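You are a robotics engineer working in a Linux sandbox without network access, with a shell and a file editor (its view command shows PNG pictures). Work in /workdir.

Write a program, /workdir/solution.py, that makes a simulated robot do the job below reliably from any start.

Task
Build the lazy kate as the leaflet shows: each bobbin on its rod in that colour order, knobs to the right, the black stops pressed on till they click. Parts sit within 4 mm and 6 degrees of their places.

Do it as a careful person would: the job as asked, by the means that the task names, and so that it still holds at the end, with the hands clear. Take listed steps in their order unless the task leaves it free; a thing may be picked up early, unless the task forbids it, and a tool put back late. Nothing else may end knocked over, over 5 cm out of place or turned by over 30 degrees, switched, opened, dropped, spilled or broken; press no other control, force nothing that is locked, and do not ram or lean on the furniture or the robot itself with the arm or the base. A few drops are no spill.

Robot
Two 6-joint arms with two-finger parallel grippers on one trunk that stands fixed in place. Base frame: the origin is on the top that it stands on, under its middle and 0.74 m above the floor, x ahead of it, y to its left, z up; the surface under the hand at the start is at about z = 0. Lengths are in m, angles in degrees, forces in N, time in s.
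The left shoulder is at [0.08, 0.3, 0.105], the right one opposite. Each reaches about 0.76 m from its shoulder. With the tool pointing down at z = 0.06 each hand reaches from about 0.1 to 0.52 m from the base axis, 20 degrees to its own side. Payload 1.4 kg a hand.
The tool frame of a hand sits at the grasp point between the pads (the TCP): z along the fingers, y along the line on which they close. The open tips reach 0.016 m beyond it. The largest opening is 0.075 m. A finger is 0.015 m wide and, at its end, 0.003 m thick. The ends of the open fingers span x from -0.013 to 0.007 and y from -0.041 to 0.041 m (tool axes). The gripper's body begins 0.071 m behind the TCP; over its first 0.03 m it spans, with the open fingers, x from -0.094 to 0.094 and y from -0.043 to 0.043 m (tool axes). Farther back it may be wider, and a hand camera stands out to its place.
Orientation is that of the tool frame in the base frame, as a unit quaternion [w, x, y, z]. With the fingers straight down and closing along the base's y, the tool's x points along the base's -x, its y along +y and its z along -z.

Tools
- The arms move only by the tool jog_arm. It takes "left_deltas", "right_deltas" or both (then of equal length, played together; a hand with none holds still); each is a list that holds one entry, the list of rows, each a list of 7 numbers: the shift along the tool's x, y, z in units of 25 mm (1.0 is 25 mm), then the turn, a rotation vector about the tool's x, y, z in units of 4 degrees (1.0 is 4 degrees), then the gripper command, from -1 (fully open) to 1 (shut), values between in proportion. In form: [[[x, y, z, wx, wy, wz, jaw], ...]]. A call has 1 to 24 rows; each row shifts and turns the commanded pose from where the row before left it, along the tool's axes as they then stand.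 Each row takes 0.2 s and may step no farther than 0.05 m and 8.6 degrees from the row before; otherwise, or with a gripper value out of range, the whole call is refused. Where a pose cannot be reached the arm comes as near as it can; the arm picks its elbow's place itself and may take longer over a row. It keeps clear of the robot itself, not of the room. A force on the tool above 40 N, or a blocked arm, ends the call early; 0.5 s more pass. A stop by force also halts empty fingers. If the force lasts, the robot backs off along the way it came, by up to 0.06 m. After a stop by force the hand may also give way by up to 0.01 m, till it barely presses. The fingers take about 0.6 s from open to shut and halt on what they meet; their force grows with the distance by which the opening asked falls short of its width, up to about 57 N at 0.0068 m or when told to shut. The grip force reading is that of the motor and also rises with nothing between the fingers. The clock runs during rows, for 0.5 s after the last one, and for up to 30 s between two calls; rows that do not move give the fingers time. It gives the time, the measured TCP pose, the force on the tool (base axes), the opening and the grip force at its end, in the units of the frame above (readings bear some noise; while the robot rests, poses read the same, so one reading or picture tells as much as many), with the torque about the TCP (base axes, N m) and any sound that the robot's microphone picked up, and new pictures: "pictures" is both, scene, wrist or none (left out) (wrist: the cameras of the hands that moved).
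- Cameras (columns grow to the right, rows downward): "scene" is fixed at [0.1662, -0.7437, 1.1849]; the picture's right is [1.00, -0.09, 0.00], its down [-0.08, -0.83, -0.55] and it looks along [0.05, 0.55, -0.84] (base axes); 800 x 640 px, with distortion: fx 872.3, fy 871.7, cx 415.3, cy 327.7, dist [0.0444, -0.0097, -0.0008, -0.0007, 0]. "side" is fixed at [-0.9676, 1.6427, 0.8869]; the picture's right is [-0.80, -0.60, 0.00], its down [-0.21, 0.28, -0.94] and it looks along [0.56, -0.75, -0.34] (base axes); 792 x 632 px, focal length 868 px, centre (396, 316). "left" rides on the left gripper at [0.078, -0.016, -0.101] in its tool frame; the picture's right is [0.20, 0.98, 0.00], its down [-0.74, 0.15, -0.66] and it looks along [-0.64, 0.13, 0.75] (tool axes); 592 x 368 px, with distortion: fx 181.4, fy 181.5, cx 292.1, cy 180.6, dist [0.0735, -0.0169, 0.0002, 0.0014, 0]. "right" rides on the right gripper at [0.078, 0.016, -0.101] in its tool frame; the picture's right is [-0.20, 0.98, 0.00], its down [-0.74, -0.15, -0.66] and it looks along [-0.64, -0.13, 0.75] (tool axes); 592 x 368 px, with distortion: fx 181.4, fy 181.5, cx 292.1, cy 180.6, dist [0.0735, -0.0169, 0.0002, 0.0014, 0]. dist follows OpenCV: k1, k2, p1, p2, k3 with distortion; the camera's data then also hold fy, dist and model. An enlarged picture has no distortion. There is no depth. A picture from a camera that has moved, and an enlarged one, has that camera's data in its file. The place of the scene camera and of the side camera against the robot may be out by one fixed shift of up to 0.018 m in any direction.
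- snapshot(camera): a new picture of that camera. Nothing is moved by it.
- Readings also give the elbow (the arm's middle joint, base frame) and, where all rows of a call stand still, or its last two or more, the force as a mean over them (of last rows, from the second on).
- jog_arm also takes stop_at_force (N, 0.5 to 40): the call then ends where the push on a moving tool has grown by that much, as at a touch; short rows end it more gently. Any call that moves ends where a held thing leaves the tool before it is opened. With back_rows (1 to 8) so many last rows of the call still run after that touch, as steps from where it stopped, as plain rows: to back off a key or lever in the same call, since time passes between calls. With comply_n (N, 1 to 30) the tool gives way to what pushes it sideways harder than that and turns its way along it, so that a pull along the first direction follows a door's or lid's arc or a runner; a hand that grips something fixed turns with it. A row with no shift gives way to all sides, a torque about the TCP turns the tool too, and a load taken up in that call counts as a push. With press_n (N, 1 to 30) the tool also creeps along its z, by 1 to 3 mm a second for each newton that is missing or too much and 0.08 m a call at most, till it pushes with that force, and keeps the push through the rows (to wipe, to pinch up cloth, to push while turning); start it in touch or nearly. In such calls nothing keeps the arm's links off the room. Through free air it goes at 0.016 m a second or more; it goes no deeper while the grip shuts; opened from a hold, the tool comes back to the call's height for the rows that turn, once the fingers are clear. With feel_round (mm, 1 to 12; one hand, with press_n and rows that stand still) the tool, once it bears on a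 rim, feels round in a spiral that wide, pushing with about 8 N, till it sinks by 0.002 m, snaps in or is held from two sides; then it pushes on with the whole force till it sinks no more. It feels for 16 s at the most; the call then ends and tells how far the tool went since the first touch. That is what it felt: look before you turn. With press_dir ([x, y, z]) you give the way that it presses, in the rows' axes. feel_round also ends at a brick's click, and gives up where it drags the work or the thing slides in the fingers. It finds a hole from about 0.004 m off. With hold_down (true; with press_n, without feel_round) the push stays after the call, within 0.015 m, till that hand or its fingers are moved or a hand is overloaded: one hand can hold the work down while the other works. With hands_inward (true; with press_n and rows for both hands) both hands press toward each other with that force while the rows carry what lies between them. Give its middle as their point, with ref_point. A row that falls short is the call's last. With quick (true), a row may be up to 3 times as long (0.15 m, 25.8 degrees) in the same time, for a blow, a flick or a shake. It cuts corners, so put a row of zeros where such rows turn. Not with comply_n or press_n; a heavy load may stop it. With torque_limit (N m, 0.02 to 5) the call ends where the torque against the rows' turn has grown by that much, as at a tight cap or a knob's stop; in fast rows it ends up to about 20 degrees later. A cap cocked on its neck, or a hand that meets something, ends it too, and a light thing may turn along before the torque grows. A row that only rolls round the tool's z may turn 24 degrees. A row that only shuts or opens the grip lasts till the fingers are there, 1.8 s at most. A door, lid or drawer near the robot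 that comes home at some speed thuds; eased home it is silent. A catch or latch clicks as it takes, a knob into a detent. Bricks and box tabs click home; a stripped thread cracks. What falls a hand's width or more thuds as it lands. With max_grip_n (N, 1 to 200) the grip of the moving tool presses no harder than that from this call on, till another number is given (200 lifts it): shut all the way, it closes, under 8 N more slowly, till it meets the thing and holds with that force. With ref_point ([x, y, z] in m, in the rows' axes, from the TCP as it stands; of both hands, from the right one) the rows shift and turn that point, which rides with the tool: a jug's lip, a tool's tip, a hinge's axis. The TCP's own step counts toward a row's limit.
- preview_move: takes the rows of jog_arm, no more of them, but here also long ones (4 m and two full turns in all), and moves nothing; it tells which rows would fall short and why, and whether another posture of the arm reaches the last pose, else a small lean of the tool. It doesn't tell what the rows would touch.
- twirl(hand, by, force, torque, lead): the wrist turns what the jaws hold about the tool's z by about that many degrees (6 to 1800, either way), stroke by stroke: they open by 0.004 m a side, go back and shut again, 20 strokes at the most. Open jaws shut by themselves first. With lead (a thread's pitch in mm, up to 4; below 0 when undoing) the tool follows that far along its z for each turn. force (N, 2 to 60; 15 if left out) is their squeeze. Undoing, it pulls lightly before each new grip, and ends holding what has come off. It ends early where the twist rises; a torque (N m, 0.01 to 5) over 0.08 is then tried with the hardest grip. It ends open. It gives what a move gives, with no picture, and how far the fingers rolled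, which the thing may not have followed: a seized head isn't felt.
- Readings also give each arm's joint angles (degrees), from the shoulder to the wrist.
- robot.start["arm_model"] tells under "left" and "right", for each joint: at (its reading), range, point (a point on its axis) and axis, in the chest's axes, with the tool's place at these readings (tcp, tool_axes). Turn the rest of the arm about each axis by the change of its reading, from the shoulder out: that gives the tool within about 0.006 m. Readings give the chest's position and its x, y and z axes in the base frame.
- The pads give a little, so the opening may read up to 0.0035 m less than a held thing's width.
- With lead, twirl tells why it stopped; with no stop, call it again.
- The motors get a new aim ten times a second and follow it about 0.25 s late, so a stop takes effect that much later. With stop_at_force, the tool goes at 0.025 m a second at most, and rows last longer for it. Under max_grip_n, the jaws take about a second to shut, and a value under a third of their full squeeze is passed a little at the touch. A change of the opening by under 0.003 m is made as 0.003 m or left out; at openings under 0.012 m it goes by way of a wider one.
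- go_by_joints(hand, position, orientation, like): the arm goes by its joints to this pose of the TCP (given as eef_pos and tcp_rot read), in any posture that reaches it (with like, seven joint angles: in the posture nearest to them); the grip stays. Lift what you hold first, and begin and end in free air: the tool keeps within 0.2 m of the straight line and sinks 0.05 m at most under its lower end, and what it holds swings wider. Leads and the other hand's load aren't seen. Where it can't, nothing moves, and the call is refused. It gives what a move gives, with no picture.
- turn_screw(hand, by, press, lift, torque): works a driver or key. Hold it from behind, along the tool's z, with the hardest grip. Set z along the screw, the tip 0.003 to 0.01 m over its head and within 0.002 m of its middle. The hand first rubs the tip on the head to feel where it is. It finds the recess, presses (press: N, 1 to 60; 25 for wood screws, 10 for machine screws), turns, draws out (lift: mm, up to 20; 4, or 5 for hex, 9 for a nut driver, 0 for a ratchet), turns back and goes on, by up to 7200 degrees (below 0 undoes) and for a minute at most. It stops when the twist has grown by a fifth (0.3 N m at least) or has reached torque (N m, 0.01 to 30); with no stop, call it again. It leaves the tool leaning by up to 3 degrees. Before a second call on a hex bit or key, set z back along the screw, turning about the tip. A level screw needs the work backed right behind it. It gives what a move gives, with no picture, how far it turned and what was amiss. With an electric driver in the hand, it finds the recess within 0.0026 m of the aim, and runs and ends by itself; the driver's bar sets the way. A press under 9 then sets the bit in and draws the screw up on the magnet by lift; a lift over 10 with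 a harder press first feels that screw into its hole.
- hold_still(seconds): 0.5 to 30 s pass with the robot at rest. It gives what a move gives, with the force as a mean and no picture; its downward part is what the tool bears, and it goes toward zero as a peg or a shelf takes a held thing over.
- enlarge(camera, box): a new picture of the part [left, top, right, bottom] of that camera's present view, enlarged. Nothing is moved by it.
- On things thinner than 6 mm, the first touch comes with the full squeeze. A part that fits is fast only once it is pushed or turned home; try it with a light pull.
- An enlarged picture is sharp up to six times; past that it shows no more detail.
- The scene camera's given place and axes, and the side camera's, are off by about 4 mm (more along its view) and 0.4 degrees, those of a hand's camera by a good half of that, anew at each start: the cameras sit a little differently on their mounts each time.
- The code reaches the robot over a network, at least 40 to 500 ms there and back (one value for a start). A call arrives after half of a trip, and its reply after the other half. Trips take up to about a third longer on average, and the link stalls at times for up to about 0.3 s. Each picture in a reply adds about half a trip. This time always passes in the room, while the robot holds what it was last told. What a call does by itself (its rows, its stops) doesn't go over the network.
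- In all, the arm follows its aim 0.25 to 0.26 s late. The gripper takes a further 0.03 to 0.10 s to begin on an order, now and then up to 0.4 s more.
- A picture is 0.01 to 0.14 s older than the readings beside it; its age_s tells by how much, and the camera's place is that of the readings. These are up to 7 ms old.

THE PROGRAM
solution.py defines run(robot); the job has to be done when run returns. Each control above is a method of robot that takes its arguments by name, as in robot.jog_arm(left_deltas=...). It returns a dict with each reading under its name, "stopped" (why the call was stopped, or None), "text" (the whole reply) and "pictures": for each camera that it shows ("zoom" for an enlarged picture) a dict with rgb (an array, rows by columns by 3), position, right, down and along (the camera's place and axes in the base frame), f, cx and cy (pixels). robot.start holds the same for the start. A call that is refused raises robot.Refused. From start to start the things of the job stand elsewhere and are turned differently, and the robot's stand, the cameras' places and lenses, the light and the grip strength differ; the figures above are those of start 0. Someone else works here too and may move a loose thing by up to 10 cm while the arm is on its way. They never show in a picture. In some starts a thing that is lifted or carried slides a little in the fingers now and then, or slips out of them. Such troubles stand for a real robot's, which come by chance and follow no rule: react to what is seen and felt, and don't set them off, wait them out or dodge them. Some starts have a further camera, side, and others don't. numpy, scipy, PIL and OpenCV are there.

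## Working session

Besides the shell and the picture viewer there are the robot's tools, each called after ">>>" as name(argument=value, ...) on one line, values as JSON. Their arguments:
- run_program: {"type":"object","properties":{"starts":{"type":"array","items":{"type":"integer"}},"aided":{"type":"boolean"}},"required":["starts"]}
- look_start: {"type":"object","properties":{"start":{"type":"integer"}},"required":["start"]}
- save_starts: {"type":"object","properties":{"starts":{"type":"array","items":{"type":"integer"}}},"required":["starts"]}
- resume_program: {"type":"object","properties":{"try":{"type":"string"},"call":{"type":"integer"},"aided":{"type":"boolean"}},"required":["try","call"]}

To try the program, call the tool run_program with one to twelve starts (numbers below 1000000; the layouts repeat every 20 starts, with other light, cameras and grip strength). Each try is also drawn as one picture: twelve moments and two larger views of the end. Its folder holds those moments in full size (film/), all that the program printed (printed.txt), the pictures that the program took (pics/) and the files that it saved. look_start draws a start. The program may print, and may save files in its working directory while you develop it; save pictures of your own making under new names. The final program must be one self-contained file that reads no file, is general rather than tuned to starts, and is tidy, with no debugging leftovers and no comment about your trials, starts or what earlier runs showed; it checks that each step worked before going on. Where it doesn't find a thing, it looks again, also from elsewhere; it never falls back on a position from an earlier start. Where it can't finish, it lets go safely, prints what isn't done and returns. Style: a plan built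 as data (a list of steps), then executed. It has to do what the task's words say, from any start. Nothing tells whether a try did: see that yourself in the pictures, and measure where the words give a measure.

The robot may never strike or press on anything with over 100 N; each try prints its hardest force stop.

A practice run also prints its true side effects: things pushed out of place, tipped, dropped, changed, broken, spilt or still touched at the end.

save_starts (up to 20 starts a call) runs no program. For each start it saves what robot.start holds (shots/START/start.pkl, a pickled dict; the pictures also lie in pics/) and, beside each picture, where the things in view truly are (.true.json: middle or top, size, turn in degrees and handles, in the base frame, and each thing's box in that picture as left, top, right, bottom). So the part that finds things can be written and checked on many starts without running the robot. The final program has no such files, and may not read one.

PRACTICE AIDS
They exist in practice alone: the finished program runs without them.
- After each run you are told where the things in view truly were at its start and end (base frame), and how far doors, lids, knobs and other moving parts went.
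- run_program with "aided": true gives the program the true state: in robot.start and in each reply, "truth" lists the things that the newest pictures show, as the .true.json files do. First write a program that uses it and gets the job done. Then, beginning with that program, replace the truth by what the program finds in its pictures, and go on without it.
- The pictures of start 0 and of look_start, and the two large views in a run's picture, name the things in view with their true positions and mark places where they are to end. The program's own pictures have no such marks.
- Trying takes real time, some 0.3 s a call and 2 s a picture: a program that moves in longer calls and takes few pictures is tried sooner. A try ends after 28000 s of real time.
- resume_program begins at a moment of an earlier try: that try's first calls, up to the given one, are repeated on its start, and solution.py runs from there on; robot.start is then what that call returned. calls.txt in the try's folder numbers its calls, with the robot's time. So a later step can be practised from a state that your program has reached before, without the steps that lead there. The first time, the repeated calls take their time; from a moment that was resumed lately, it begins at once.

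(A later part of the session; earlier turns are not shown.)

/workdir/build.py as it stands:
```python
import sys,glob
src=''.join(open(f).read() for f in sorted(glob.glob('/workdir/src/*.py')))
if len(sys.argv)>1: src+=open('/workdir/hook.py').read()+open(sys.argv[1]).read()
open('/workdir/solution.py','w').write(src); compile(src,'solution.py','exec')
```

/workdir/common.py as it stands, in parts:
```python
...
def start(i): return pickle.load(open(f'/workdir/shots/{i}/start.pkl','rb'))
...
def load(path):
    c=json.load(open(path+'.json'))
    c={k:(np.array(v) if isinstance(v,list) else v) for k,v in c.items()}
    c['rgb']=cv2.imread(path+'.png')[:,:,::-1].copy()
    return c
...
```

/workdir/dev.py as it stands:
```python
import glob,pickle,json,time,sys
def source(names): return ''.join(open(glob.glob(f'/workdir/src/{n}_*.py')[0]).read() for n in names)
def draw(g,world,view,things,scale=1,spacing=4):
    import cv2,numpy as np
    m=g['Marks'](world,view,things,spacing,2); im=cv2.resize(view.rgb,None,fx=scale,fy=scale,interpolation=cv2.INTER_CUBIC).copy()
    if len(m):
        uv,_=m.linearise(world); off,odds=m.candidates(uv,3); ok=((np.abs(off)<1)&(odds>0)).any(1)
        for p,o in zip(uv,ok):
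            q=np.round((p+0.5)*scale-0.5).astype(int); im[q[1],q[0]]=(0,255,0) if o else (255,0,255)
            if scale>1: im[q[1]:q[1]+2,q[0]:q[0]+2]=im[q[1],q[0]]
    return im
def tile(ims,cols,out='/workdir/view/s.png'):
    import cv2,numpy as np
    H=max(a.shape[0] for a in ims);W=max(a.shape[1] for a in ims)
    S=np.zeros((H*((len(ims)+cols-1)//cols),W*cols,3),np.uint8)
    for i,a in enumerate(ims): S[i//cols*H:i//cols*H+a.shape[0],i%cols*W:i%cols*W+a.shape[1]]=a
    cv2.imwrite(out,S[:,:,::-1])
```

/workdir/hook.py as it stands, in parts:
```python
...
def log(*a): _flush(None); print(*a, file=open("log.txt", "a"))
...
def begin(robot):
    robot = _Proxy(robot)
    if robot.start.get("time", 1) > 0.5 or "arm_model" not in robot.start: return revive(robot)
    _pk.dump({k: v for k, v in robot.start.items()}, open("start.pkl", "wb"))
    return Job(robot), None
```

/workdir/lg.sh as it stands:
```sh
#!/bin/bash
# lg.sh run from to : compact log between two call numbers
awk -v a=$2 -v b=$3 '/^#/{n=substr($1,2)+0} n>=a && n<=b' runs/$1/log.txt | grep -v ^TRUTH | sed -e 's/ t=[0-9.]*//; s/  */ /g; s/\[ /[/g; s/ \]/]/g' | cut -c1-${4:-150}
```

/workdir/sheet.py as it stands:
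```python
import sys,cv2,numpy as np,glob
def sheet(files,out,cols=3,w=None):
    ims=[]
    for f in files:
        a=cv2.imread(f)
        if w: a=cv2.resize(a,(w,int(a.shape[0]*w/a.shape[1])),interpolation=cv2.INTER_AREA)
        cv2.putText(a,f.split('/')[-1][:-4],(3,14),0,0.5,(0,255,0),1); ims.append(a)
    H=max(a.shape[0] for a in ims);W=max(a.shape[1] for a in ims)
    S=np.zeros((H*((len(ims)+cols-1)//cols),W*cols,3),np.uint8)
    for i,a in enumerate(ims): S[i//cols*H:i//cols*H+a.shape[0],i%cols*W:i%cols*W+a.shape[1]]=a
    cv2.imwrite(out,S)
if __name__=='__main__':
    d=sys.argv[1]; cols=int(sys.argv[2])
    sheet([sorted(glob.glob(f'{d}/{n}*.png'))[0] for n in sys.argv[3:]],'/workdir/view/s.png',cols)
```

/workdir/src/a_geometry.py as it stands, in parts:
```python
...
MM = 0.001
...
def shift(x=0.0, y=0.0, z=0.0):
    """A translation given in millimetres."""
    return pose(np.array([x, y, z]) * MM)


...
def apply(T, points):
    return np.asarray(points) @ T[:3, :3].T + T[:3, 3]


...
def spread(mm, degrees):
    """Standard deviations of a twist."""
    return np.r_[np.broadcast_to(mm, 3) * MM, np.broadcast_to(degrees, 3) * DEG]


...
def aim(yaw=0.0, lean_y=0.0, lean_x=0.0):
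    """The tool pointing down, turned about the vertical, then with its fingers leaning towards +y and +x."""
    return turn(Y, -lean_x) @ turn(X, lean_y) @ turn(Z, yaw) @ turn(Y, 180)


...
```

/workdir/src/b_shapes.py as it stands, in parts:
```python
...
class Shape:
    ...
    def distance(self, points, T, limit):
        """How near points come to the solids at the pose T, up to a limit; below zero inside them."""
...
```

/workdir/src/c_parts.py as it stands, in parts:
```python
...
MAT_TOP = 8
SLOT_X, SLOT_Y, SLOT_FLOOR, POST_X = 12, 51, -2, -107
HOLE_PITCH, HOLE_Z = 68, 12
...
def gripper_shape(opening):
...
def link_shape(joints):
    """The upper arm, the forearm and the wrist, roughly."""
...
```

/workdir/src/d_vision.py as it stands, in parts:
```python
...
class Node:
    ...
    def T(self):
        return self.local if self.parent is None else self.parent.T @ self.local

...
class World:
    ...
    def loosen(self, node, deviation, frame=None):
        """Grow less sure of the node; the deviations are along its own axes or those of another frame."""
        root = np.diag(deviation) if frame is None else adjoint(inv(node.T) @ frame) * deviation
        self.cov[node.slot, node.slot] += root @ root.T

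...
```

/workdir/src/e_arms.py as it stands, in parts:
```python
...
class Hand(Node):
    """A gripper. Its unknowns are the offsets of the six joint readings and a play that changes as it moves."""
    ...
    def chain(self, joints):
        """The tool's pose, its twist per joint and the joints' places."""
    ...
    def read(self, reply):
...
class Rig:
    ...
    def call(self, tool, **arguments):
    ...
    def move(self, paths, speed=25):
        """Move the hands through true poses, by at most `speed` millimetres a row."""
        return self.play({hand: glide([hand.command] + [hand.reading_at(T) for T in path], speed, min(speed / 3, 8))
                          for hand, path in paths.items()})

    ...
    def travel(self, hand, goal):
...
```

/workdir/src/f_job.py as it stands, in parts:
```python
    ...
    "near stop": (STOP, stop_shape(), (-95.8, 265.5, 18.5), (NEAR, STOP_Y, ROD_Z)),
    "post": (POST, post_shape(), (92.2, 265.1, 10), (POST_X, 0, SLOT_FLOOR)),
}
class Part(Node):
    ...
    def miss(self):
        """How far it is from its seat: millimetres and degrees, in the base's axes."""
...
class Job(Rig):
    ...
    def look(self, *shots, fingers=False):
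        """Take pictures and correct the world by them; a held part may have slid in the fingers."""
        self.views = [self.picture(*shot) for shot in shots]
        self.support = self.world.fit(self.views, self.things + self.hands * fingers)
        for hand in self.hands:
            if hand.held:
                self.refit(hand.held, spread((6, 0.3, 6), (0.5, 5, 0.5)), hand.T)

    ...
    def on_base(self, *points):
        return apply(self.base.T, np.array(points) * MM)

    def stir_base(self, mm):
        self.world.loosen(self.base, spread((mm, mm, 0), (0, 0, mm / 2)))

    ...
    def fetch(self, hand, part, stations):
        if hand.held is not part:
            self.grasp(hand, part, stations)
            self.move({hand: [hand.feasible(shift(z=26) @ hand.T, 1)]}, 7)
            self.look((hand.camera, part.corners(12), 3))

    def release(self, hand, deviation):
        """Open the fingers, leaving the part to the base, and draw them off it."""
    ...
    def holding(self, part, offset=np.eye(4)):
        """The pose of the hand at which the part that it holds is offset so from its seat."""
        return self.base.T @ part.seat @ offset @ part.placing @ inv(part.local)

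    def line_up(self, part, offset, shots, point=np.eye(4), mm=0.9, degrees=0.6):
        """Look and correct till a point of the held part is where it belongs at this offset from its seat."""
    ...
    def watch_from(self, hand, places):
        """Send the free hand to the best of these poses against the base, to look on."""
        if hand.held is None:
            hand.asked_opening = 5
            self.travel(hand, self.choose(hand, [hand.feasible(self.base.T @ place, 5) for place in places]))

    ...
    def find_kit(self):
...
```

View /workdir/view/s.png

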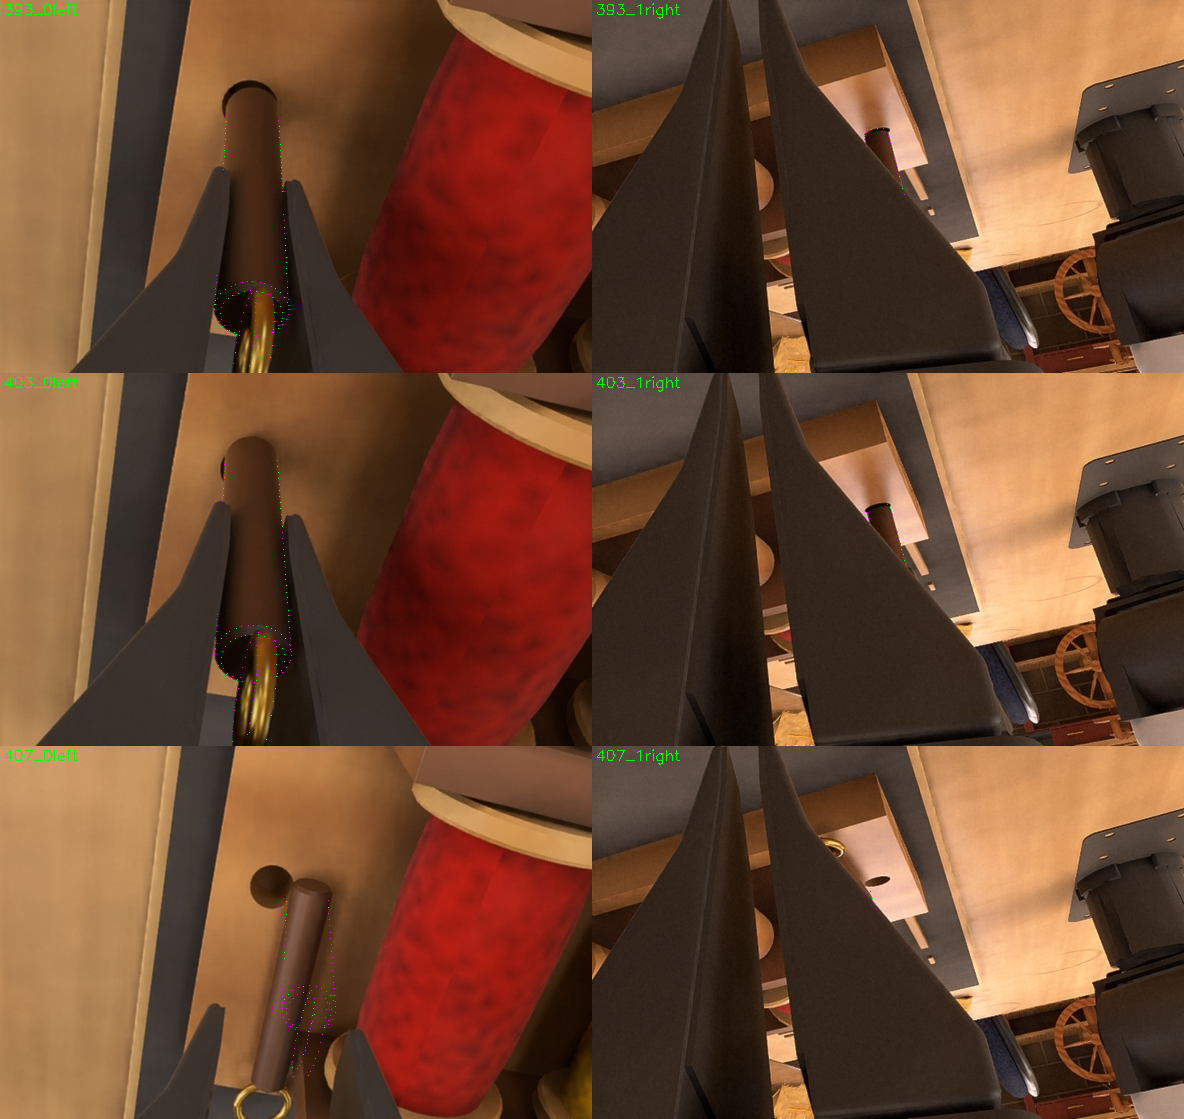

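```bash
cd /workdir && grep -h "other arm" runs/011_start*/log.txt | cut -c1-420 | head -12; grep -c "other arm" runs/011_start*/log.txt; grep -E "^(SETBACK)" runs/011_start{0,1,10,14}/log.txt | cut -c1-200
```

```text
#32 t=67.3  | l5 at [313.1 -54.2  69.9] off [0. 0. 0. 0. 0. 0.] F [ 2.4 -4.2 -0.1] w 11.7 <left hand out of reach, approached as far as the arm can: row 3 (row 3: the arm would meet the other arm; short by 0.003 m and 1.0 degrees)>
#36 t=71.3  | r8 at [ 330.1 -206.   113.5] off [0. 0. 0. 0. 0. 0.] F [-3.9 -1.1 -2.6] w 5.4 <right hand out of reach, approached as far as the arm can: row 2 (row 2: the arm would meet the other arm; short by 0.001 m and 4.0 degrees)>
#37 t=72.4  | r8 at [ 330.2 -206.   113.6] off [0. 0. 0. 0. 0. 0.] F [-1.4 -1.7 -1.3] w 5.4 <right hand out of reach, approached as far as the arm can: row 2 (row 2: the arm would meet the other arm; short by 0.001 m and 5.0 degrees)>
#51 t=93.6  | l5 at [315.6 -53.6  64.7] off [0. 0. 0. 0. 0. 0.] F [-2.2  2.3  0.5] w 11.7 <left hand out of reach, approached as far as the arm can: row 1 (row 1: the arm would meet the other arm; short by 0.003 m and 1.0 degrees)>
#56 t=98.1  | l5 at [316.6 -56.6  82.7] off [0. 0. 0. 0. 0. 0.] F [-1.   1.9 -2.2] w 23.6 <left hand out of reach, approached as far as the arm can: row 3 (row 3: the arm would meet the other arm; short by 0.004 m and 0.0 degrees)>
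#59 t=100.5  | l24 at [317.1 -56.1  82.2] off [0. 0. 0. 0. 0. 0.] F [ 1.8 -2.4  0.4] w 26.7 <left hand out of reach, approached as far as the arm can: row 1 (row 1: the arm would meet the other arm; short by 0.014 m and 0.0 degrees)>
#60 t=101.7  | l24 at [317.1 -56.   82.2] off [0. 0. 0. 0. 0. 0.] F [ 1.3 -2.4  0.1] w 26.7 <left hand out of reach, approached as far as the arm can: row 1 (row 1: the arm would meet the other arm; short by 0.014 m and 0.0 degrees)>
#61 t=102.9  | l24 at [317.1 -56.   82.2] off [0. 0. 0. 0. 0. 0.] F [ 1.9 -2.3  0.2] w 26.7 <left hand out of reach, approached as far as the arm can: row 1 (row 1: the arm would meet the other arm; short by 0.013 m and 0.0 degrees)>
#62 t=104.2  | l24 at [317.1 -56.   82.3] off [0. 0. 0. 0. 0. 0.] F [ 1.9 -3.4  0.6] w 26.7 <left hand out of reach, approached as far as the arm can: row 1 (row 1: the arm would meet the other arm; short by 0.014 m and 0.0 degrees)>
#63 t=105.4  | l24 at [317.  -56.   82.3] off [0. 0. 0. 0. 0. 0.] F [ 0.9 -2.2  0.3] w 26.7 <left hand out of reach, approached as far as the arm can: row 1 (row 1: the arm would meet the other arm; short by 0.014 m and 0.0 degrees)>
#64 t=106.5  | l24 at [317.  -56.   82.3] off [0. 0. 0. 0. 0. 0.] F [ 1.1 -2.1 -0.1] w 26.7 <left hand out of reach, approached as far as the arm can: row 1 (row 1: the arm would meet the other arm; short by 0.014 m and 0.0 degrees)>
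#35 t=68.8  | l5 at [268.8 -93.9  66.5] off [0. 0. 0. 0. 0. 0.] F [ 1.  -0.8  3.9] w 11.7 <left hand out of reach, approached as far as the arm can: row 1 (row 1: the arm would meet the other arm; short by 0.004 m and 1.0 degrees)>
runs/011_start0/log.txt:11
runs/011_start1/log.txt:1
runs/011_start10/log.txt:1
runs/011_start13/log.txt:0
runs/011_start14/log.txt:0
runs/011_start2/log.txt:0
runs/011_start4/log.txt:1
runs/011_start9/log.txt:0
runs/011_start0/log.txt:SETBACK 1 the right board isn't in its place
runs/011_start0/log.txt:SETBACK 1 the right hand didn't get to its goal
runs/011_start0/log.txt:SETBACK 2 the left hand didn't get to its goal
runs/011_start0/log.txt:SETBACK 2 the left hand didn't get to its goal
runs/011_start0/log.txt:SETBACK 2 the left hand didn't get to its goal
runs/011_start1/log.txt:SETBACK 4 the yellow bobbin isn't in its place
runs/011_start1/log.txt:SETBACK 4 the yellow bobbin isn't in its place
runs/011_start1/log.txt:SETBACK 4 the yellow bobbin isn't in its place
runs/011_start10/log.txt:SETBACK 3 the teal bobbin isn't in its place
runs/011_start10/log.txt:SETBACK 3 the far rod didn't enter the teal bobbin
runs/011_start10/log.txt:SETBACK 3 the teal bobbin couldn't be lined up
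runs/011_start14/log.txt:SETBACK 5 the red bobbin isn't in its place
runs/011_start14/log.txt:SETBACK 5 the near rod didn't enter the red bobbin
runs/011_start14/log.txt:SETBACK 5 the near rod couldn't be lined up
```

```bash
cd /workdir && cat fake.py; cat dev2.py; head -c 1500 runs/011_start0/calls.txt
```

```text
"kinematic stand-in: checks reach and clearance of the whole plan"
from dev import *; import common
exec(''.join(open(f).read() for f in sorted(glob.glob('/workdir/src/*.py'))))
np.set_printoptions(precision=0,suppress=True,linewidth=200)
log=lambda *a: r.notes.append(a[:2]) if a[0]=='threaded' else 0; checkpoint=lambda *a: None
class Fake:
    class Refused(Exception): pass
    def __init__(s,i): s.start=common.start(i); s.state=dict(s.start); s.t=0; s.worst={}; s.n=0; s.pics=0
    def jog_arm(s,**kw):
        j=s.job; s.n+=1; T={h:h.reading for h in j.hands if h.name+'_deltas' in kw}; N=len(kw[list(T)[0].name+'_deltas'][0]); s.t+=0.7+0.2*N; kept={h:h.local for h in j.hands}
        for k in range(N):
            for h in T:
                r=np.array(kw[h.name+'_deltas'][0][k]); assert np.linalg.norm(r[:3])<=2 and np.linalg.norm(r[3:6])*4<=8.6,r
                T[h]=T[h]@twist_pose(r[:6]*spread(25,4)); h.local=T[h]
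            for h in T:
                w=(1-kw[h.name+'_deltas'][0][k][6])*37.5
                if w<1: w=h.held.kind.width if h.held else min(j.parts.values(),key=lambda p: np.linalg.norm(p.T[:3,3]-h.T[:3,3])+(p.kind is BASE)).kind.width
                s.state[h.name+'_grip_width']=w*MM; held,h.held=h.held,None
                near=[p for p in j.parts.values() if np.linalg.norm(p.T[:3,3]-h.T[:3,3])<0.06 and w<=(p.kind.width or 0)+1]
                c=j.clearance(h,T[h],[held]+near,w); h.held=held
                if c<-1.5 and c<s.worst.get(h.name,[0,99])[1]-2:
                    P=apply(T[h],gripper_shape(round(w)).skin); s.notes.append((s.n,h.name,[(n.name,round(d)) for n in j.world.nodes if n.shape is not None and n not in [h,h.links,held]+near for d in [n.shape.distance(P,n.T,0)/MM] if d<-1]))
                o=s.worst.setdefault(h.name,[99,99]); o[0]=min(o[0],h.slack(T[h])); o[1]=min(o[1],c)
        for h in T:
            q=np.zeros(7); q[JOINTS]=np.degrees(h.solve(T[h])); x,y,z,w=Rotation.from_matrix(T[h][:3,:3]).as_quat()
            s.state.update({h.name+'_eef_pos':T[h][:3,3],h.name+'_tcp_rot':[w,x,y,z],h.name+'_joint angles':q})
        return dict(s.state,stopped=None,text='')
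_plan=Job.plan_grasp
def plan(self,hand,part,st):
    g,a,b=_plan(self,hand,part,st); k=part.kind; idx=lambda L,T:[i for i,U in enumerate(L) if U is T][0]
    self.robot.notes.append(f"{part.name}:g{idx(k.grasps,g)},{idx(k.turns,a)},{idx(k.turns,b)}"); return g,a,b
Job.plan_grasp=plan
def look(self,*shots,**k): self.robot.pics+=len(shots); self.support={t:(90,100) for t in self.things}
_push=Hand.pushing
def push(self,T,f,p):
    if 19<np.linalg.norm(f)<21 or abs(f[2])>5: r.notes.append(('push slack',self.name,round(self.slack(_push(self,T,f,p)))))
    if np.linalg.norm(f)>19: r.job.clicks+=1
    return T
Hand.pushing=push
Job.check=lambda *a: None
Job.hang=lambda *a: None
Job.look=look
for i in map(int,sys.argv[1:]):
    r=Fake(i); j=r.job=Job(r); b=[t for t in common.truth(i) if t['name']=='lazy kate base'][0]['centre']; print('start',i,b)
    j.world.search=lambda *a: [(1,pose([b[0],b[1],0]))]; j.world.fit=lambda *a: {t:(90,100) for t in j.things}
    for st in PLAN:
        t=time.time(); r.worst={}; r.notes=[]
        try: st.action(j,*[j.parts[n] for n in st.parts])
        except Setback as e: print('   SETBACK',e,r.notes); break
        print('  ',st.action.__name__,r.notes,{k:np.array(v) for k,v in r.worst.items()},'cpu %.1f'%(time.time()-t),'sim %.0f calls %d pics %d'%(r.t,r.n,r.pics))
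"""offline helper: load a checkpoint state + the pictures of a run"""
import sys,pickle,json,glob,os,numpy as np,cv2
src=''.join(open(f).read() for f in sorted(glob.glob('/workdir/src/*.py')))
exec(src)
np.set_printoptions(precision=2,suppress=True,linewidth=200)
def load_picture(path):
    p=json.load(open(path[:-4]+'.json')); p['rgb']=cv2.imread(path)[:,:,::-1].copy(); return p
def overlay(world,view,things,path=None):
    m=Marks(world,view,things,4,2); im=view.rgb.copy()
    uv,_=m.linearise(world); off,odds=m.candidates(uv,3); ok=((np.abs(off)<1)&(odds>0)).any(1)
    for p,o in zip(np.round(uv).astype(int),ok):
        if 0<=p[0]<im.shape[1] and 0<=p[1]<im.shape[0]: im[p[1],p[0]]=(0,255,0) if o else (255,0,255)
    if path: cv2.imwrite(path,im[:,:,::-1])
    return im
1 12.6 s jog_arm
2 16.8 s jog_arm
3 17.3 s snapshot
4 17.4 s snapshot
5 18.8 s enlarge
6 22.6 s jog_arm
7 26.3 s jog_arm
8 26.4 s snapshot
9 26.6 s snapshot
10 27.7 s enlarge
11 32.3 s jog_arm
12 32.4 s snapshot
13 32.6 s enlarge
14 35.9 s jog_arm
15 36.7 s jog_arm
16 38.0 s jog_arm
17 39.4 s jog_arm
18 39.5 s enlarge
19 42.6 s jog_arm
20 48.9 s jog_arm
21 49.8 s jog_arm
22 49.9 s snapshot
23 50.1 s snapshot
24 52.5 s jog_arm
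25 52.6 s enlarge
26 52.8 s enlarge
27 54.7 s jog_arm
28 59.1 s jog_arm
29 59.2 s enlarge
30 59.4 s enlarge
31 66.1 s jog_arm
32 67.3 s jog_arm
33 68.2 s jog_arm
34 68.3 s enlarge
35 68.4 s enlarge
36 71.3 s jog_arm
37 72.4 s jog_arm
38 74.8 s jog_arm
39 76.7 s jog_arm
40 78.0 s jog_arm
41 78.1 s snapshot
42 78.3 s snapshot
43 80.9 s jog_arm
44 81.1 s enlarge
45 81.2 s enlarge
46 82.5 s jog_arm
47 86.7 s jog_arm
48 86.8 s enlarge
49 87.0 s enlarge
50 92.8 s jog_arm
51 93.6 s jog_arm
52 94.4 s jog_arm
53 94.5 s enlarge
54 94.7 s enlarge
55 96.9 s jog_arm
56 98.1 s jog_arm
57 98.2 s enlarge
58 98.4 s enlarge
59 100.5 s jog_arm
60 101.7 s jog_arm
61 102.9 s jog_arm
62 104.2 s jog_arm
63 105.4 s jog_arm
64 106.5 s jog_arm
```

```bash
cd /workdir && export OMP_NUM_THREADS=1 OPENBLAS_NUM_THREADS=1 && cat > t7.py <<'EOF'
from dev2 import *
import re
for s in (0,1,4,10,13,2):
    d=f'runs/011_start{s}'
    rec=pickle.load(open(d+'/rec.pkl','rb')); st=pickle.load(open(d+'/start.pkl','rb'))
    H={k:Hand(k,st) for k in ('left','right')}
    blocked={int(m) for m in re.findall(r'^#(\d+) .*other arm',open(d+'/log.txt').read(),re.M)}
    cur={k:(h.reading,h.joints,h.reading) for k,h in H.items()}
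    out=[]
    for r in rec:
        cur[r['side']]=(r['reading'],r['joints'],r['command'])
        (Tl,ql,Cl),(Tr,qr,Cr)=cur['left'],cur['right']
        if np.linalg.norm(Tl[:3,3]-Tr[:3,3])>0.22: continue
        g=gripper_shape(20)
        dg=g.distance(apply(Cl,g.skin),Cr,0.1)/MM
        Ll,Lr=link_shape(H['left'].chain(ql)[2]),link_shape(H['right'].chain(qr)[2])
        dl=min(Lr.distance(apply(Cl,g.skin),np.eye(4),0.1),Ll.distance(apply(Cr,g.skin),np.eye(4),0.1))/MM
        pl,pr=H['left'].chain(ql)[2],H['right'].chain(qr)[2]
        out.append((round(min(dg,dl)),round(dg),round(dl),r['n'],r['n'] in blocked,round(np.linalg.norm(pl[-1]-pr[-1])/MM),round(np.linalg.norm(pl[-2]-pr[-2])/MM)))
    print(s,'blocked',[o for o in out if o[4]][:4]); print('  free',sorted(o for o in out if not o[4])[:60:6])
EOF
python3 t7.py
```

```text
0 blocked [(-1, 18, -1, 32, True, 155, 124), (-1, 20, -1, 36, True, 154, 123), (-1, 20, -1, 37, True, 154, 123), (9, 24, 9, 51, True, 142, 102)]
  free [(-1, 18, -1, 33, False, 155, 124), (13, 24, 13, 38, False, 140, 100), (30, 34, 30, 40, False, 149, 110)]
1 blocked [(1, 25, 1, 35, True, 153, 127)]
  free [(1, 25, 1, 36, False, 153, 127), (10, 10, 42, 122, False, 238, 244), (20, 20, 38, 21, False, 161, 138), (53, 53, 76, 93, False, 276, 281), (74, 74, 100, 106, False, 321, 339), (75, 75, 100, 112, False, 322, 341)]
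4 blocked [(-2, 22, -2, 35, True, 163, 134)]
  free [(-8, -8, 41, 388, False, 198, 185), (-2, -2, 60, 307, False, 213, 217), (3, 3, 69, 306, False, 214, 218), (6, 30, 6, 31, False, 159, 130), (11, 11, 81, 392, False, 206, 191), (12, 12, 97, 274, False, 238, 225), (13, 13, 88, 310, False, 220, 223), (14, 14, 100, 104, False, 241, 237), (14, 14, 100, 214, False, 239, 233), (16, 16, 78, 304, False, 216, 220)]
10 blocked [(0, 26, 0, 36, True, 157, 133)]
  free [(-1, 26, -1, 40, False, 158, 134), (16, 16, 35, 28, False, 172, 152)]
13 blocked []
  free [(-13, -13, 28, 279, False, 178, 173), (-5, -5, 34, 346, False, 184, 168), (-1, 25, -1, 34, False, 164, 131), (1, 1, 46, 345, False, 186, 170), (5, 5, 73, 291, False, 203, 200), (6, 6, 75, 327, False, 205, 198), (7, 7, 51, 312, False, 188, 178), (14, 14, 68, 112, False, 183, 177), (14, 14, 100, 106, False, 247, 244), (14, 14, 100, 186, False, 242, 240)]
2 blocked []
  free [(-14, -14, 44, 350, False, 200, 184), (-1, -1, 65, 348, False, 203, 187), (4, 4, 73, 116, False, 182, 173), (5, 5, 74, 279, False, 221, 224), (7, 7, 75, 347, False, 204, 188), (10, 24, 10, 39, False, 167, 137), (13, 13, 71, 91, False, 196, 179), (14, 14, 94, 134, False, 241, 237), (14, 14, 100, 252, False, 248, 234), (18, 18, 94, 345, False, 207, 190)]
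```

```bash
cd /workdir && sed -i 's/"post": (POST, post_shape(), (92.2, 265.1, 10), (POST_X, 0, SLOT_FLOOR))/"post": (POST, post_shape(), (92.2, 265.1, 10), (POST_X, 0, POST_FLOOR))/' src/f_job.py && sed -i 's/^SLOT_X, SLOT_Y, SLOT_FLOOR, POST_X = 12, 51, -2, -107/SLOT_X, SLOT_Y, SLOT_FLOOR = 12, 51, -2\nPOST_X, POST_FLOOR = -107, -5.5/' src/c_parts.py && cat > x5.py <<'EOF'
def run(robot):
    j, tag = begin(robot)
    j.find_kit()
    post, (left, right) = j.parts["post"], j.hands
    def shots():
        return [(hand.camera, j.on_base((POST_X - 25, -25, 0), (POST_X + 25, 25, 80)), 4) for hand in j.hands]
    j.fetch(left, post, [shift(z=33), np.eye(4)])
    j.watch_from(right, [shift(x, -225, 75) @ aim(yaw, 25, 0) for x, yaw in ((-100, 55), (-90, 45))])
    j.travel(left, j.holding(post, shift(z=33)))
    j.look((left.camera,), (right.camera,))
    for dx, dy, n in ((0, 0, 10), (2.5, 0, 10), (0, 2.5, 10), (0, -2.5, 10), (-2.5, -1, 6), (1, 2.5, 6)):
        j.move({left: [j.holding(post, shift(dx, dy, 18))]}, 5)
        try: j.line_up(post, shift(dx, dy, 18), shots, mm=0.6)
        except Setback as e: log("SETBACK", e)
        log("TRY", dx, dy, n, post.miss())
        j.call("jog_arm", left_deltas=[[[0, 0, 0, 0, 0, 0, 1]] * 3], press_n=n, feel_round=4, press_dir=(-left.T[2, :3]).tolist())
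        left.command = left.reading
        j.stir_base(1); j.world.loosen(post, spread(1, 1)); j.look(*shots())
        log("RESULT", post.miss())
        j.move({left: [shift(z=8) @ left.T, shift(z=26) @ left.T]}, 4)
        left.command = left.reading
        j.stir_base(1); j.world.loosen(post, spread(1, 1)); j.look(*shots())
    j.move({left: [j.holding(post, shift(z=18))]}, 5)
    j.line_up(post, shift(z=18), shots, mm=0.6)
    j.call("jog_arm", left_deltas=[[[0, 0, 0, 0, 0, 0, 1]] * 3], press_n=10, feel_round=4, press_dir=(-left.T[2, :3]).tolist())
    left.command = left.reading
    j.release(left, spread(0.5, 1)); j.look(*shots()); log("RESULT", post.miss())
EOF
python3 build.py x5.py
```

```text
(no output)
```

>>> run_program(starts=[9,1,14], aided=true)

```text
start 9: the program ran to its end; ended at 222 s after 107 calls; force stops 0; side effects: none; picture: runs/012_start9/film.png
truly, at the start (base frame, m): kate side board middle [0.317, 0.44, 0.039], turned -90.0 degrees; kate side board middle [0.317, 0.5, 0.039], turned -90.0 degrees; red plying bobbin middle [0.411, 0.27, 0.035], turned 0.0 degrees; bobbin rod middle [0.242, -0.208, 0.027], turned -178.0 degrees; yellow plying bobbin middle [0.231, 0.27, 0.035], turned 0.0 degrees; bobbin rod middle [0.317, -0.208, 0.027], turned -178.0 degrees; teal plying bobbin middle [0.321, 0.27, 0.035], turned 0.0 degrees; bobbin rod middle [0.392, -0.208, 0.027], turned -178.0 degrees; yarn guide post middle [0.407, 0.37, 0.054], turned -90.0 degrees; rod stop middle [0.219, 0.37, 0.019], turned 0.0 degrees; rod stop middle [0.274, 0.37, 0.019], turned 0.0 degrees; rod stop middle [0.329, 0.37, 0.019], turned 0.0 degrees; cream napkin middle [0.327, -0.442, 0.022], its own corners [[0.408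, -0.372, 0.001], [0.369, -0.493, 0.001], [0.342, -0.557, 0.001], [0.297, -0.387, 0.045]], 24% lying open; lazy kate base middle [0.315, 0.105, 0.018], turned -90.0 degrees; lazy kate kit board middle [0.317, 0.105, 0.014], turned -90.0 degrees; lazy kate leaflet middle [0.615, 0.065, 0.133], turned -101.0 degrees
truly, at the end (base frame, m): kate side board middle [0.317, 0.44, 0.039], turned -90.0 degrees; kate side board middle [0.317, 0.5, 0.039], turned -90.0 degrees; red plying bobbin middle [0.411, 0.27, 0.035], turned 0.0 degrees; bobbin rod middle [0.24, -0.207, 0.027], turned 179.0 degrees; yellow plying bobbin middle [0.231, 0.27, 0.035], turned 0.0 degrees; bobbin rod middle [0.315, -0.207, 0.027], turned 179.0 degrees; teal plying bobbin middle [0.321, 0.27, 0.035], turned 0.0 degrees; bobbin rod middle [0.39, -0.207, 0.027], turned 179.0 degrees; yarn guide post middle [0.208, 0.105, 0.056], turned -89.0 degrees; rod stop middle [0.219, 0.37, 0.019], turned 1.0 degrees; rod stop middle [0.274, 0.37, 0.019], turned 1.0 degrees; rod stop middle [0.329, 0.37, 0.019], turned 1.0 degrees; lazy kate base middle [0.315, 0.105, 0.018], turned -90.0 degrees; lazy kate kit board middle [0.317, 0.105, 0.014], turned -90.0 degrees; cream napkin middle [0.327, -0.442, 0.022], its own corners [[0.408, -0.372, 0.001], [0.369, -0.493, 0.001], [0.342, -0.557, 0.001], [0.297, -0.387, 0.045]], 24% lying open; lazy kate leaflet middle [0.615, 0.065, 0.133], turned -101.0 degrees

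start 1: the program ran to its end; ended at 228 s after 128 calls; force stops 0; side effects: none; picture: runs/012_start1/film.png
truly, at the start (base frame, m): kate side board middle [0.267, 0.29, 0.039], turned -90.0 degrees; kate side board middle [0.267, 0.35, 0.039], turned -90.0 degrees; red plying bobbin middle [0.361, 0.12, 0.035], turned 0.0 degrees; bobbin rod middle [0.192, -0.358, 0.027], turned -178.0 degrees; yellow plying bobbin middle [0.181, 0.12, 0.035], turned 0.0 degrees; bobbin rod middle [0.267, -0.358, 0.027], turned -178.0 degrees; teal plying bobbin middle [0.271, 0.12, 0.035], turned 0.0 degrees; bobbin rod middle [0.342, -0.358, 0.027], turned -178.0 degrees; yarn guide post middle [0.357, 0.22, 0.054], turned -90.0 degrees; rod stop middle [0.169, 0.22, 0.019], turned 0.0 degrees; rod stop middle [0.224, 0.22, 0.019], turned 0.0 degrees; rod stop middle [0.279, 0.22, 0.019], turned 0.0 degrees; lazy kate leaflet middle [0.561, -0.104, 0.133], turned -84.0 degrees; yellow t-shirt middle [0.236, 0.53, 0.032], its own corners (two of the hem, then the upper outer ends) [[0.24, 0.451, 0.001], [0.232, 0.523, 0.001], [0.334, 0.579, 0.001], [0.159, 0.475, 0.001]], the middle of its top edge [0.258, 0.614, 0.005], 20% lying open; lazy kate base middle [0.265, -0.045, 0.018], turned -90.0 degrees; lazy kate kit board middle [0.267, -0.045, 0.014], turned -90.0 degrees
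truly, at the end (base frame, m): kate side board middle [0.267, 0.29, 0.039], turned -90.0 degrees; kate side board middle [0.267, 0.35, 0.039], turned -90.0 degrees; red plying bobbin middle [0.361, 0.12, 0.035], turned 0.0 degrees; bobbin rod middle [0.191, -0.358, 0.027], turned 179.0 degrees; yellow plying bobbin middle [0.181, 0.12, 0.035], turned 0.0 degrees; bobbin rod middle [0.266, -0.358, 0.027], turned 179.0 degrees; teal plying bobbin middle [0.271, 0.12, 0.035], turned 0.0 degrees; bobbin rod middle [0.341, -0.358, 0.027], turned 179.0 degrees; yarn guide post middle [0.103, -0.014, 0.006], turned -1.0 degrees; rod stop middle [0.169, 0.22, 0.019], turned 1.0 degrees; rod stop middle [0.224, 0.22, 0.019], turned 1.0 degrees; rod stop middle [0.279, 0.22, 0.019], turned 1.0 degrees; lazy kate base middle [0.263, -0.043, 0.018], turned -91.0 degrees; lazy kate kit board middle [0.267, -0.045, 0.014], turned -90.0 degrees; cream napkin middle [0.277, -0.592, 0.022], its own corners [[0.358, -0.522, 0.001], [0.319, -0.643, 0.001], [0.292, -0.707, 0.001], [0.247, -0.537, 0.045]], 24% lying open; lazy kate leaflet middle [0.561, -0.104, 0.133], turned -84.0 degrees

start 14: the program ran to its end; ended at 245 s after 146 calls; force stops 0; side effects: none; picture: runs/012_start14/film.png
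truly, at the start (base frame, m): kate side board middle [0.317, 0.24, 0.039], turned -90.0 degrees; kate side board middle [0.317, 0.3, 0.039], turned -90.0 degrees; red plying bobbin middle [0.411, 0.07, 0.035], turned 0.0 degrees; bobbin rod middle [0.242, -0.408, 0.027], turned -178.0 degrees; yellow plying bobbin middle [0.231, 0.07, 0.035], turned 0.0 degrees; bobbin rod middle [0.317, -0.408, 0.027], turned -178.0 degrees; teal plying bobbin middle [0.321, 0.07, 0.035], turned 0.0 degrees; bobbin rod middle [0.392, -0.408, 0.027], turned -178.0 degrees; yarn guide post middle [0.407, 0.17, 0.054], turned -90.0 degrees; rod stop middle [0.219, 0.17, 0.019], turned 0.0 degrees; rod stop middle [0.274, 0.17, 0.019], turned 0.0 degrees; rod stop middle [0.329, 0.17, 0.019], turned 0.0 degrees; yellow t-shirt middle [0.286, 0.48, 0.032], its own corners (two of the hem, then the upper outer ends) [[0.29, 0.401, 0.001], [0.282, 0.473, 0.001], [0.384, 0.529, 0.001], [0.209, 0.425, 0.001]], the middle of its top edge [0.308, 0.564, 0.005], 20% lying open; lazy kate leaflet middle [0.581, -0.136, 0.133], turned -89.0 degrees; lazy kate base middle [0.315, -0.095, 0.018], turned -90.0 degrees; lazy kate kit board middle [0.317, -0.095, 0.014], turned -90.0 degrees
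truly, at the end (base frame, m): kate side board middle [0.317, 0.24, 0.039], turned -90.0 degrees; kate side board middle [0.317, 0.3, 0.039], turned -90.0 degrees; red plying bobbin middle [0.411, 0.07, 0.035], turned 0.0 degrees; bobbin rod middle [0.241, -0.408, 0.027], turned 179.0 degrees; yellow plying bobbin middle [0.231, 0.07, 0.035], turned 0.0 degrees; bobbin rod middle [0.316, -0.408, 0.027], turned 179.0 degrees; teal plying bobbin middle [0.321, 0.07, 0.035], turned 0.0 degrees; bobbin rod middle [0.391, -0.408, 0.027], turned 179.0 degrees; yarn guide post middle [0.208, -0.096, 0.056], turned -89.0 degrees; rod stop middle [0.219, 0.17, 0.019], turned 1.0 degrees; rod stop middle [0.274, 0.17, 0.019], turned 1.0 degrees; rod stop middle [0.329, 0.17, 0.019], turned 1.0 degrees; lazy kate base middle [0.315, -0.096, 0.018], turned -90.0 degrees; lazy kate kit board middle [0.317, -0.095, 0.014], turned -90.0 degrees; cream napkin middle [0.327, -0.642, 0.022], its own corners [[0.408, -0.572, 0.001], [0.369, -0.693, 0.001], [0.342, -0.757, 0.001], [0.297, -0.587, 0.045]], 24% lying open; lazy kate leaflet middle [0.581, -0.136, 0.133], turned -89.0 degrees
```

```bash
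cd /workdir && for s in 9 1 14; do echo "=== $s"; grep -E "^(TRY|RESULT|SETBACK|REFIT)|press_n" runs/012_start$s/log.txt | sed -e 's/press_dir=[^|]*//; s/  */ /g' | cut -c1-330; done
```

```text
=== 9
TRY 0 0 10 [ 0. 0.1 17.9 0.1 -0.2 -0.2]
#27 t=68.9 press_n=10 feel_round=4 | l3 at [199.7 106.9 63.8] off [0. 0. 0. 0. 0. 0.] F [ 0.6 -1.9 10. ] w 10.5 <the left tool went since the first touch: [0.0001, 0.0002, 0.0]>
RESULT [ 0.5 -0.1 -0.3 0.3 -0.3 -0.1]
TRY 2.5 0 10 [ 2.7 0.1 18.2 -0. 0. 0. ]
#40 t=95.0 press_n=10 feel_round=4 | l3 at [203.1 106.4 79.6] off [0. 0. 0. 0. 0. 0.] F [-0.8 -0.6 8.6] w 10.5 <the left tool went since the first touch: [0.0, 0.0003, 0.0]>
RESULT [ 3.7 0.1 15.6 0.3 -0.2 -0.9]
TRY 0 2.5 10 [-0.2 2.6 17.9 -0. -0. 0.2]
#52 t=122.2 press_n=10 feel_round=4 | l3 at [199.5 108.6 79.4] off [0. 0. 0. 0. 0. 0.] F [ 1.8 -1.6 12.2] w 10.5 <the left tool went since the first touch: [0.0, 0.0002, -0.0001]>
RESULT [-0. 3.1 15.6 0.5 -0.4 0.8]
TRY 0 -2.5 10 [-0.6 -3. 17.7 -0.1 0.3 0.1]
#65 t=145.2 press_n=10 feel_round=4 | l3 at [201.8 107.6 64.3] off [0. 0. 0. 0. 0. 0.] F [-0.3 -1.5 2.5] w 10.5 <the left tool went since the first touch: [0.0016, 0.0034, -0.0159]>
RESULT [ 0.1 0.4 0.5 -0.1 1.6 -0.1]
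TRY -2.5 -1 6 [-2.5 -1. 17.8 0.2 -0.1 -0.1]
#78 t=164.3 press_n=6 feel_round=4 | l3 at [201. 107.5 63.8] off [0. 0. 0. 0. 0. 0.] F [-0.8 -0.4 1.3] w 10.5 <the left tool went since the first touch: [0.0025, 0.0028, -0.0159]>
RESULT [ 0.2 0.4 0.4 -0.4 0.6 0.3]
TRY 1 2.5 6 [ 1.3 2.3 17.9 0.1 -0. -0. ]
#91 t=191.0 press_n=6 feel_round=4 | l3 at [201.6 108.4 79.3] off [0. 0. 0. 0. 0. 0.] F [-0.1 2.2 8.2] w 10.5 <the left tool went since the first touch: [0.0, 0.0, -0.0001]>
RESULT [ 1.8 2.9 15.6 0.9 -0.5 0.4]
REFIT post (75.0, 188) (103.0, 180) [ 0.2 -0.3 0.4 0.8 -0.6 0.5]
#103 t=219.1 press_n=10 feel_round=4 | l3 at [199.4 106.2 63.5] off [0. 0. 0. 0. 0. 0.] F [ 0.1 -0.9 11.4] w 10.5 <the left tool went since the first touch: [0.0, 0.0001, 0.0]>
RESULT [-0.1 0.9 -0.3 0.5 0.2 -1.2]
=== 1
REFIT post (25.0, 48) (37.0, 57) [ 0.1 2.6 -3.6 5. -0.2 0. ]
TRY 0 0 10 [ 0.2 -0.3 17.8 -0.1 0.1 -0. ]
#29 t=72.4 press_n=10 feel_round=4 | l3 at [157.3 -37.9 77.2] off [0. 0. 0. 0. 0. 0.] F [-1.1 -0.3 11.6] w 10.7 <the left tool went since the first touch: [-0.0005, 0.0003, -0.0005]>
RESULT [-0.1 -3.9 11.9 -4. 1.2 -0.6]
TRY 2.5 0 10 [ 3.1 -0.4 18.5 -0.1 -0.3 0. ]
#42 t=100.4 press_n=10 feel_round=4 | l3 at [161. -34.6 77.3] off [0. 0. 0. 0. 0. 0.] F [-3.7 2. 7.3] w 10.7 <the left tool went since the first touch: [-0.0005, 0.0002, -0.0016]>
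RESULT [ 0.7 -4.4 12.2 -4.2 2.2 0.8]
TRY 0 2.5 10 [ 0.4 2.2 17.8 -0.1 0.2 0.1]
#55 t=115.3 press_n=10 feel_round=4 | l3 at [156.4 -34.8 66.8] off [0. 0. 0. 0. 0. 0.] F [ 0.4 -2.4 2.7] w 10.7 <the left tool went since the first touch: [0.0005, -0.0027, -0.0134]>
REFIT post (37.0, 104) (57.0, 115) [-0.3 1.4 -1.5 -1. 0. -0.4]
RESULT [-0.2 1. 0.8 -1.8 -0.4 -2.1]
SETBACK the post couldn't be lined up
TRY 0 -2.5 10 [-0. -2. 17.2 0. -0. 0. ]
#86 t=155.8 press_n=10 feel_round=4 | l3 at [154.9 -36.5 78.4] off [0. 0. 0. 0. 0. 0.] F [-0.1 1.8 10.8] w 10.7 <the left tool went since the first touch: [-0.0004, 0.0004, -0.0005]>
RESULT [ 0.3 -5.3 13.7 -4. -0.9 -0.6]
TRY -2.5 -1 6 [-2.5 -1.2 17.8 0.2 0. 0.4]
#98 t=183.1 press_n=6 feel_round=4 | l3 at [151.1 -36.6 78.7] off [0. 0. 0. 0. 0. 0.] F [ 2. -0.1 9.4] w 10.7 <the left tool went since the first touch: [-0.0005, 0.0001, -0.0009]>
RESULT [-1.4 -3.6 15.9 -2.3 -2.4 1. ]
TRY 1 2.5 6 [ 1.3 2.5 17.6 0.3 0.2 -0.1]
#111 t=196.3 press_n=6 feel_round=4 | l3 at [156. -34.1 66. ] off [0. 0. 0. 0. 0. 0.] F [-0.3 -0.4 0.8] w 10.7 <the left tool went since the first touch: [-0.0008, -0.001, -0.0144]>
RESULT [-0.1 1.3 2. -0.6 1.4 1.8]
#124 t=224.3 press_n=10 feel_round=4 | l3 at [155.1 -30.7 77.8] off [0. 0. 0. 0. 0. 0.] F [-1.1 4.2 9.1] w 10.7 <the left tool went since the first touch: [-0.001, 0.0003, -0.0005]>
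RESULT [ 1. -2.5 14.8 -2.5 -0.3 -1.2]
=== 14
TRY 0 0 10 [ 0.2 0.2 18. -0. -0.1 0.1]
#31 t=69.6 press_n=10 feel_round=4 | l3 at [205.2 -96.4 79.7] off [0. 0. 0. 0. 0. 0.] F [ 0.8 -2.1 9.6] w 10.8 <the left tool went since the first touch: [-0.0004, -0.0003, -0.0004]>
RESULT [ 0.5 -3.3 16.5 -2.8 -1.7 1.5]
TRY 2.5 0 10 [ 2.6 -0.2 17.6 -0. 0.2 0. ]
#49 t=100.1 press_n=10 feel_round=4 | l3 at [209.5 -95.5 79.1] off [0. 0. 0. 0. 0. 0.] F [-2.4 3.2 6. ] w 10.8 <the left tool went since the first touch: [-0.0001, -0.0001, -0.0003]>
RESULT [ 3.2 -2.6 15.8 -2.3 -1. -1.1]
TRY 0 2.5 10 [-0.1 2.2 17.8 0.1 0. 0.3]
#61 t=127.8 press_n=10 feel_round=4 | l3 at [206.7 -95.3 63.1] off [0. 0. 0. 0. 0. 0.] F [-1.5 4.7 6.5] w 10.8 <the left tool went since the first touch: [0.0003, -0.0002, 0.0]>
RESULT [ 0.2 -0.8 -0.6 -2.8 0.1 -0.4]
TRY 0 -2.5 10 [ 0.1 -2.6 18.4 -0.2 0. 0.1]
#83 t=152.1 press_n=10 feel_round=4 | l3 at [205.3 -95.2 64.9] off [0. 0. 0. 0. 0. 0.] F [-0.8 1.2 2.8] w 10.8 <the left tool went since the first touch: [0.0006, 0.0032, -0.016]>
RESULT [ 0.1 0.3 -0.5 -1.6 -0.9 1.3]
TRY -2.5 -1 6 [-2.7 -0.6 17.6 0.1 0. 0. ]
#112 t=190.0 press_n=6 feel_round=4 | l3 at [203. -96.9 79.6] off [0. 0. 0. 0. 0. 0.] F [ 1.1 -2.3 8.5] w 10.8 <the left tool went since the first touch: [-0.0006, -0.0007, 0.0]>
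RESULT [-2.3 -2.3 15.6 -1.3 -0.5 0.9]
TRY 1 2.5 6 [ 0.8 2.9 18. 0.1 -0.2 -0.2]
#130 t=212.6 press_n=6 feel_round=4 | l3 at [205.2 -94.1 64. ] off [0. 0. 0. 0. 0. 0.] F [-0.8 0. 2.6] w 10.8 <the left tool went since the first touch: [-0.0022, -0.0008, -0.0161]>
RESULT [-0. 0.5 0.7 -2.7 -1.1 -0.7]
#142 t=241.0 press_n=10 feel_round=4 | l3 at [206.6 -95.3 63.8] off [0. 0. 0. 0. 0. 0.] F [-0.5 0.1 8.9] w 10.8 <the left tool went since the first touch: [0.0, -0.0001, 0.0]>
RESULT [ 0.2 0.1 -0.1 0.5 0. -1.7]
```

```bash
cd /workdir && ls runs/012_start1/fit | head -22 | tr '\n' ' '; python3 sheet.py runs/012_start1/fit 2 018_0 022_1 025_0 025_1 031_0 031_1; ./lg.sh 012_start1 10 32 150
```

```text
000_0scene.png 000_1left.png 000_2right.png 004_0right.png 004_1left.png 005_0right.png 009_0left.png 009_1right.png 010_0left.png 014_0left.png 014_1left.png 019_0left.png 023_0left.png 023_1right.png 026_0left.png 026_1right.png 031_0left.png 031_1right.png 034_0left.png 034_1right.png 037_0left.png 037_1right.png #10 fit 0.1s surprise 3.2 bas:228/246
#11 | l24 at [350.4 221.4 124.6] off [-1. 0.9 -0.4 0.4 0.3 0.1] F [3.5 -1.1 1.6] w 25.7
#12 | l2 at [352.7 228.8 123.7] off [-0.6 0.9 -0.7 0.3 0.3 0.1] F [-1.2 -0.2 -1.1] w 25.7
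#14 fit 0.7s surprise 3.6 bas:81/111
#14 fit 0.2s surprise 0.5 
#15 | l9 at [354.3 227.6 63.9] off [-0.7 0.9 1.8 0.4 -0. 0.1] F [-0.4 -0.5 1.6] w 25.7
#16 | l1 at [354.9 226.7 61.8] off [-0.5 0.7 1.4 0.4 0.3 -0.] F [0.4 0.7 1.1] w 25.7
#17 | l2 at [355.4 226.2 61.4] off [-0. 0.2 1. 0.3 0.1 -0.] F [0. 0.4 0.6] w 10.7
#18 | l4 at [355.8 225.2 87.] off [0.4 -1.1 -0.3 0. -0. -0.2] F [-0.1 1.1 -1.2] w 10.7
#19 fit 0.4s surprise 2.4 bas:119/155 pos:41/75
#19 fit 0.1s surprise 0.6 pos:43/75
#20 | r11 at [176.5 -268.6 93.9] off [-2.5 0.7 1.1 -0.5 0.2 -0.4] F [0.2 1.2 0.9] w 4.0
#21 | l21 at [157.1 -39. 97.4] off [-0.9 1.1 1.4 0.1 0.2 -0.3] F [0.7 -0.1 1.2] w 10.7
#23 fit 0.6s surprise 4.5 bas:377/417 redbob:13/23 farrod:61/90 midrod:50/77 nearod:49/82 pos:25/48
#23 fit 0.1s surprise 1.3 pos:37/57
REFIT post (25.0, 48) (37.0, 57) [0.1 2.6 -3.6 5. -0.2 0.]
#24 | l4 at [158.1 -37.4 84.9] off [0.2 0.7 -0.2 0.7 0. -0.1] F [-0.2 -3.1 1.5] w 10.7
#26 fit 0.6s surprise 4.4 bas:282/472 rigboa:4/17 pos:81/172
#26 fit 0.2s surprise 1.2 pos:80/161
#27 | l1 at [157.7 -38. 83.7] off [-0.2 0.8 -1.1 0.7 -0.2 -0.] F [0.4 1.1 -1.1] w 10.7
#28 | l1 at [158.2 -38.8 84.7] off [0.2 0.3 -0.9 0.5 0. -0.] F [0.2 -2.3 0.9] w 10.7
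line up post [3.2 0.9] [0.4 0.1]
TRY 0 0 10 [0.2 -0.3 17.8 -0.1 0.1 -0.]
#29 press_n=10 feel_round=4 press_dir=[0.4403421719126424, -0.01600586587779245, 0.8976873530872318] | l3 at [157.3 -37.9 77.2] off [0. 0. 0. 0. 0. 0.
#31 fit 0.7s surprise 3.4 bas:286/461 farrod:4/25 nearod:18/29 pos:57/143
#31 fit 0.2s surprise 1.3 pos:61/144
RESULT [-0.1 -3.9 11.9 -4. 1.2 -0.6]
#32 | l7 at [155.2 -28.9 96.1] off [0. 0. 0. 0. 0. 0.] F [0.3 -0.6 -1.8] w 10.7Traceback (most recent call last):
  File "/workdir/sheet.py", line 14, in <module>
    sheet([sorted(glob.glob(f'{d}/{n}*.png'))[0] for n in sys.argv[3:]],'/workdir/view/s.png',cols)
           ~~~~~~~~~~~~~~~~~~~~~~~~~~~~~~~~~~^^^
IndexError: list index out of range
```

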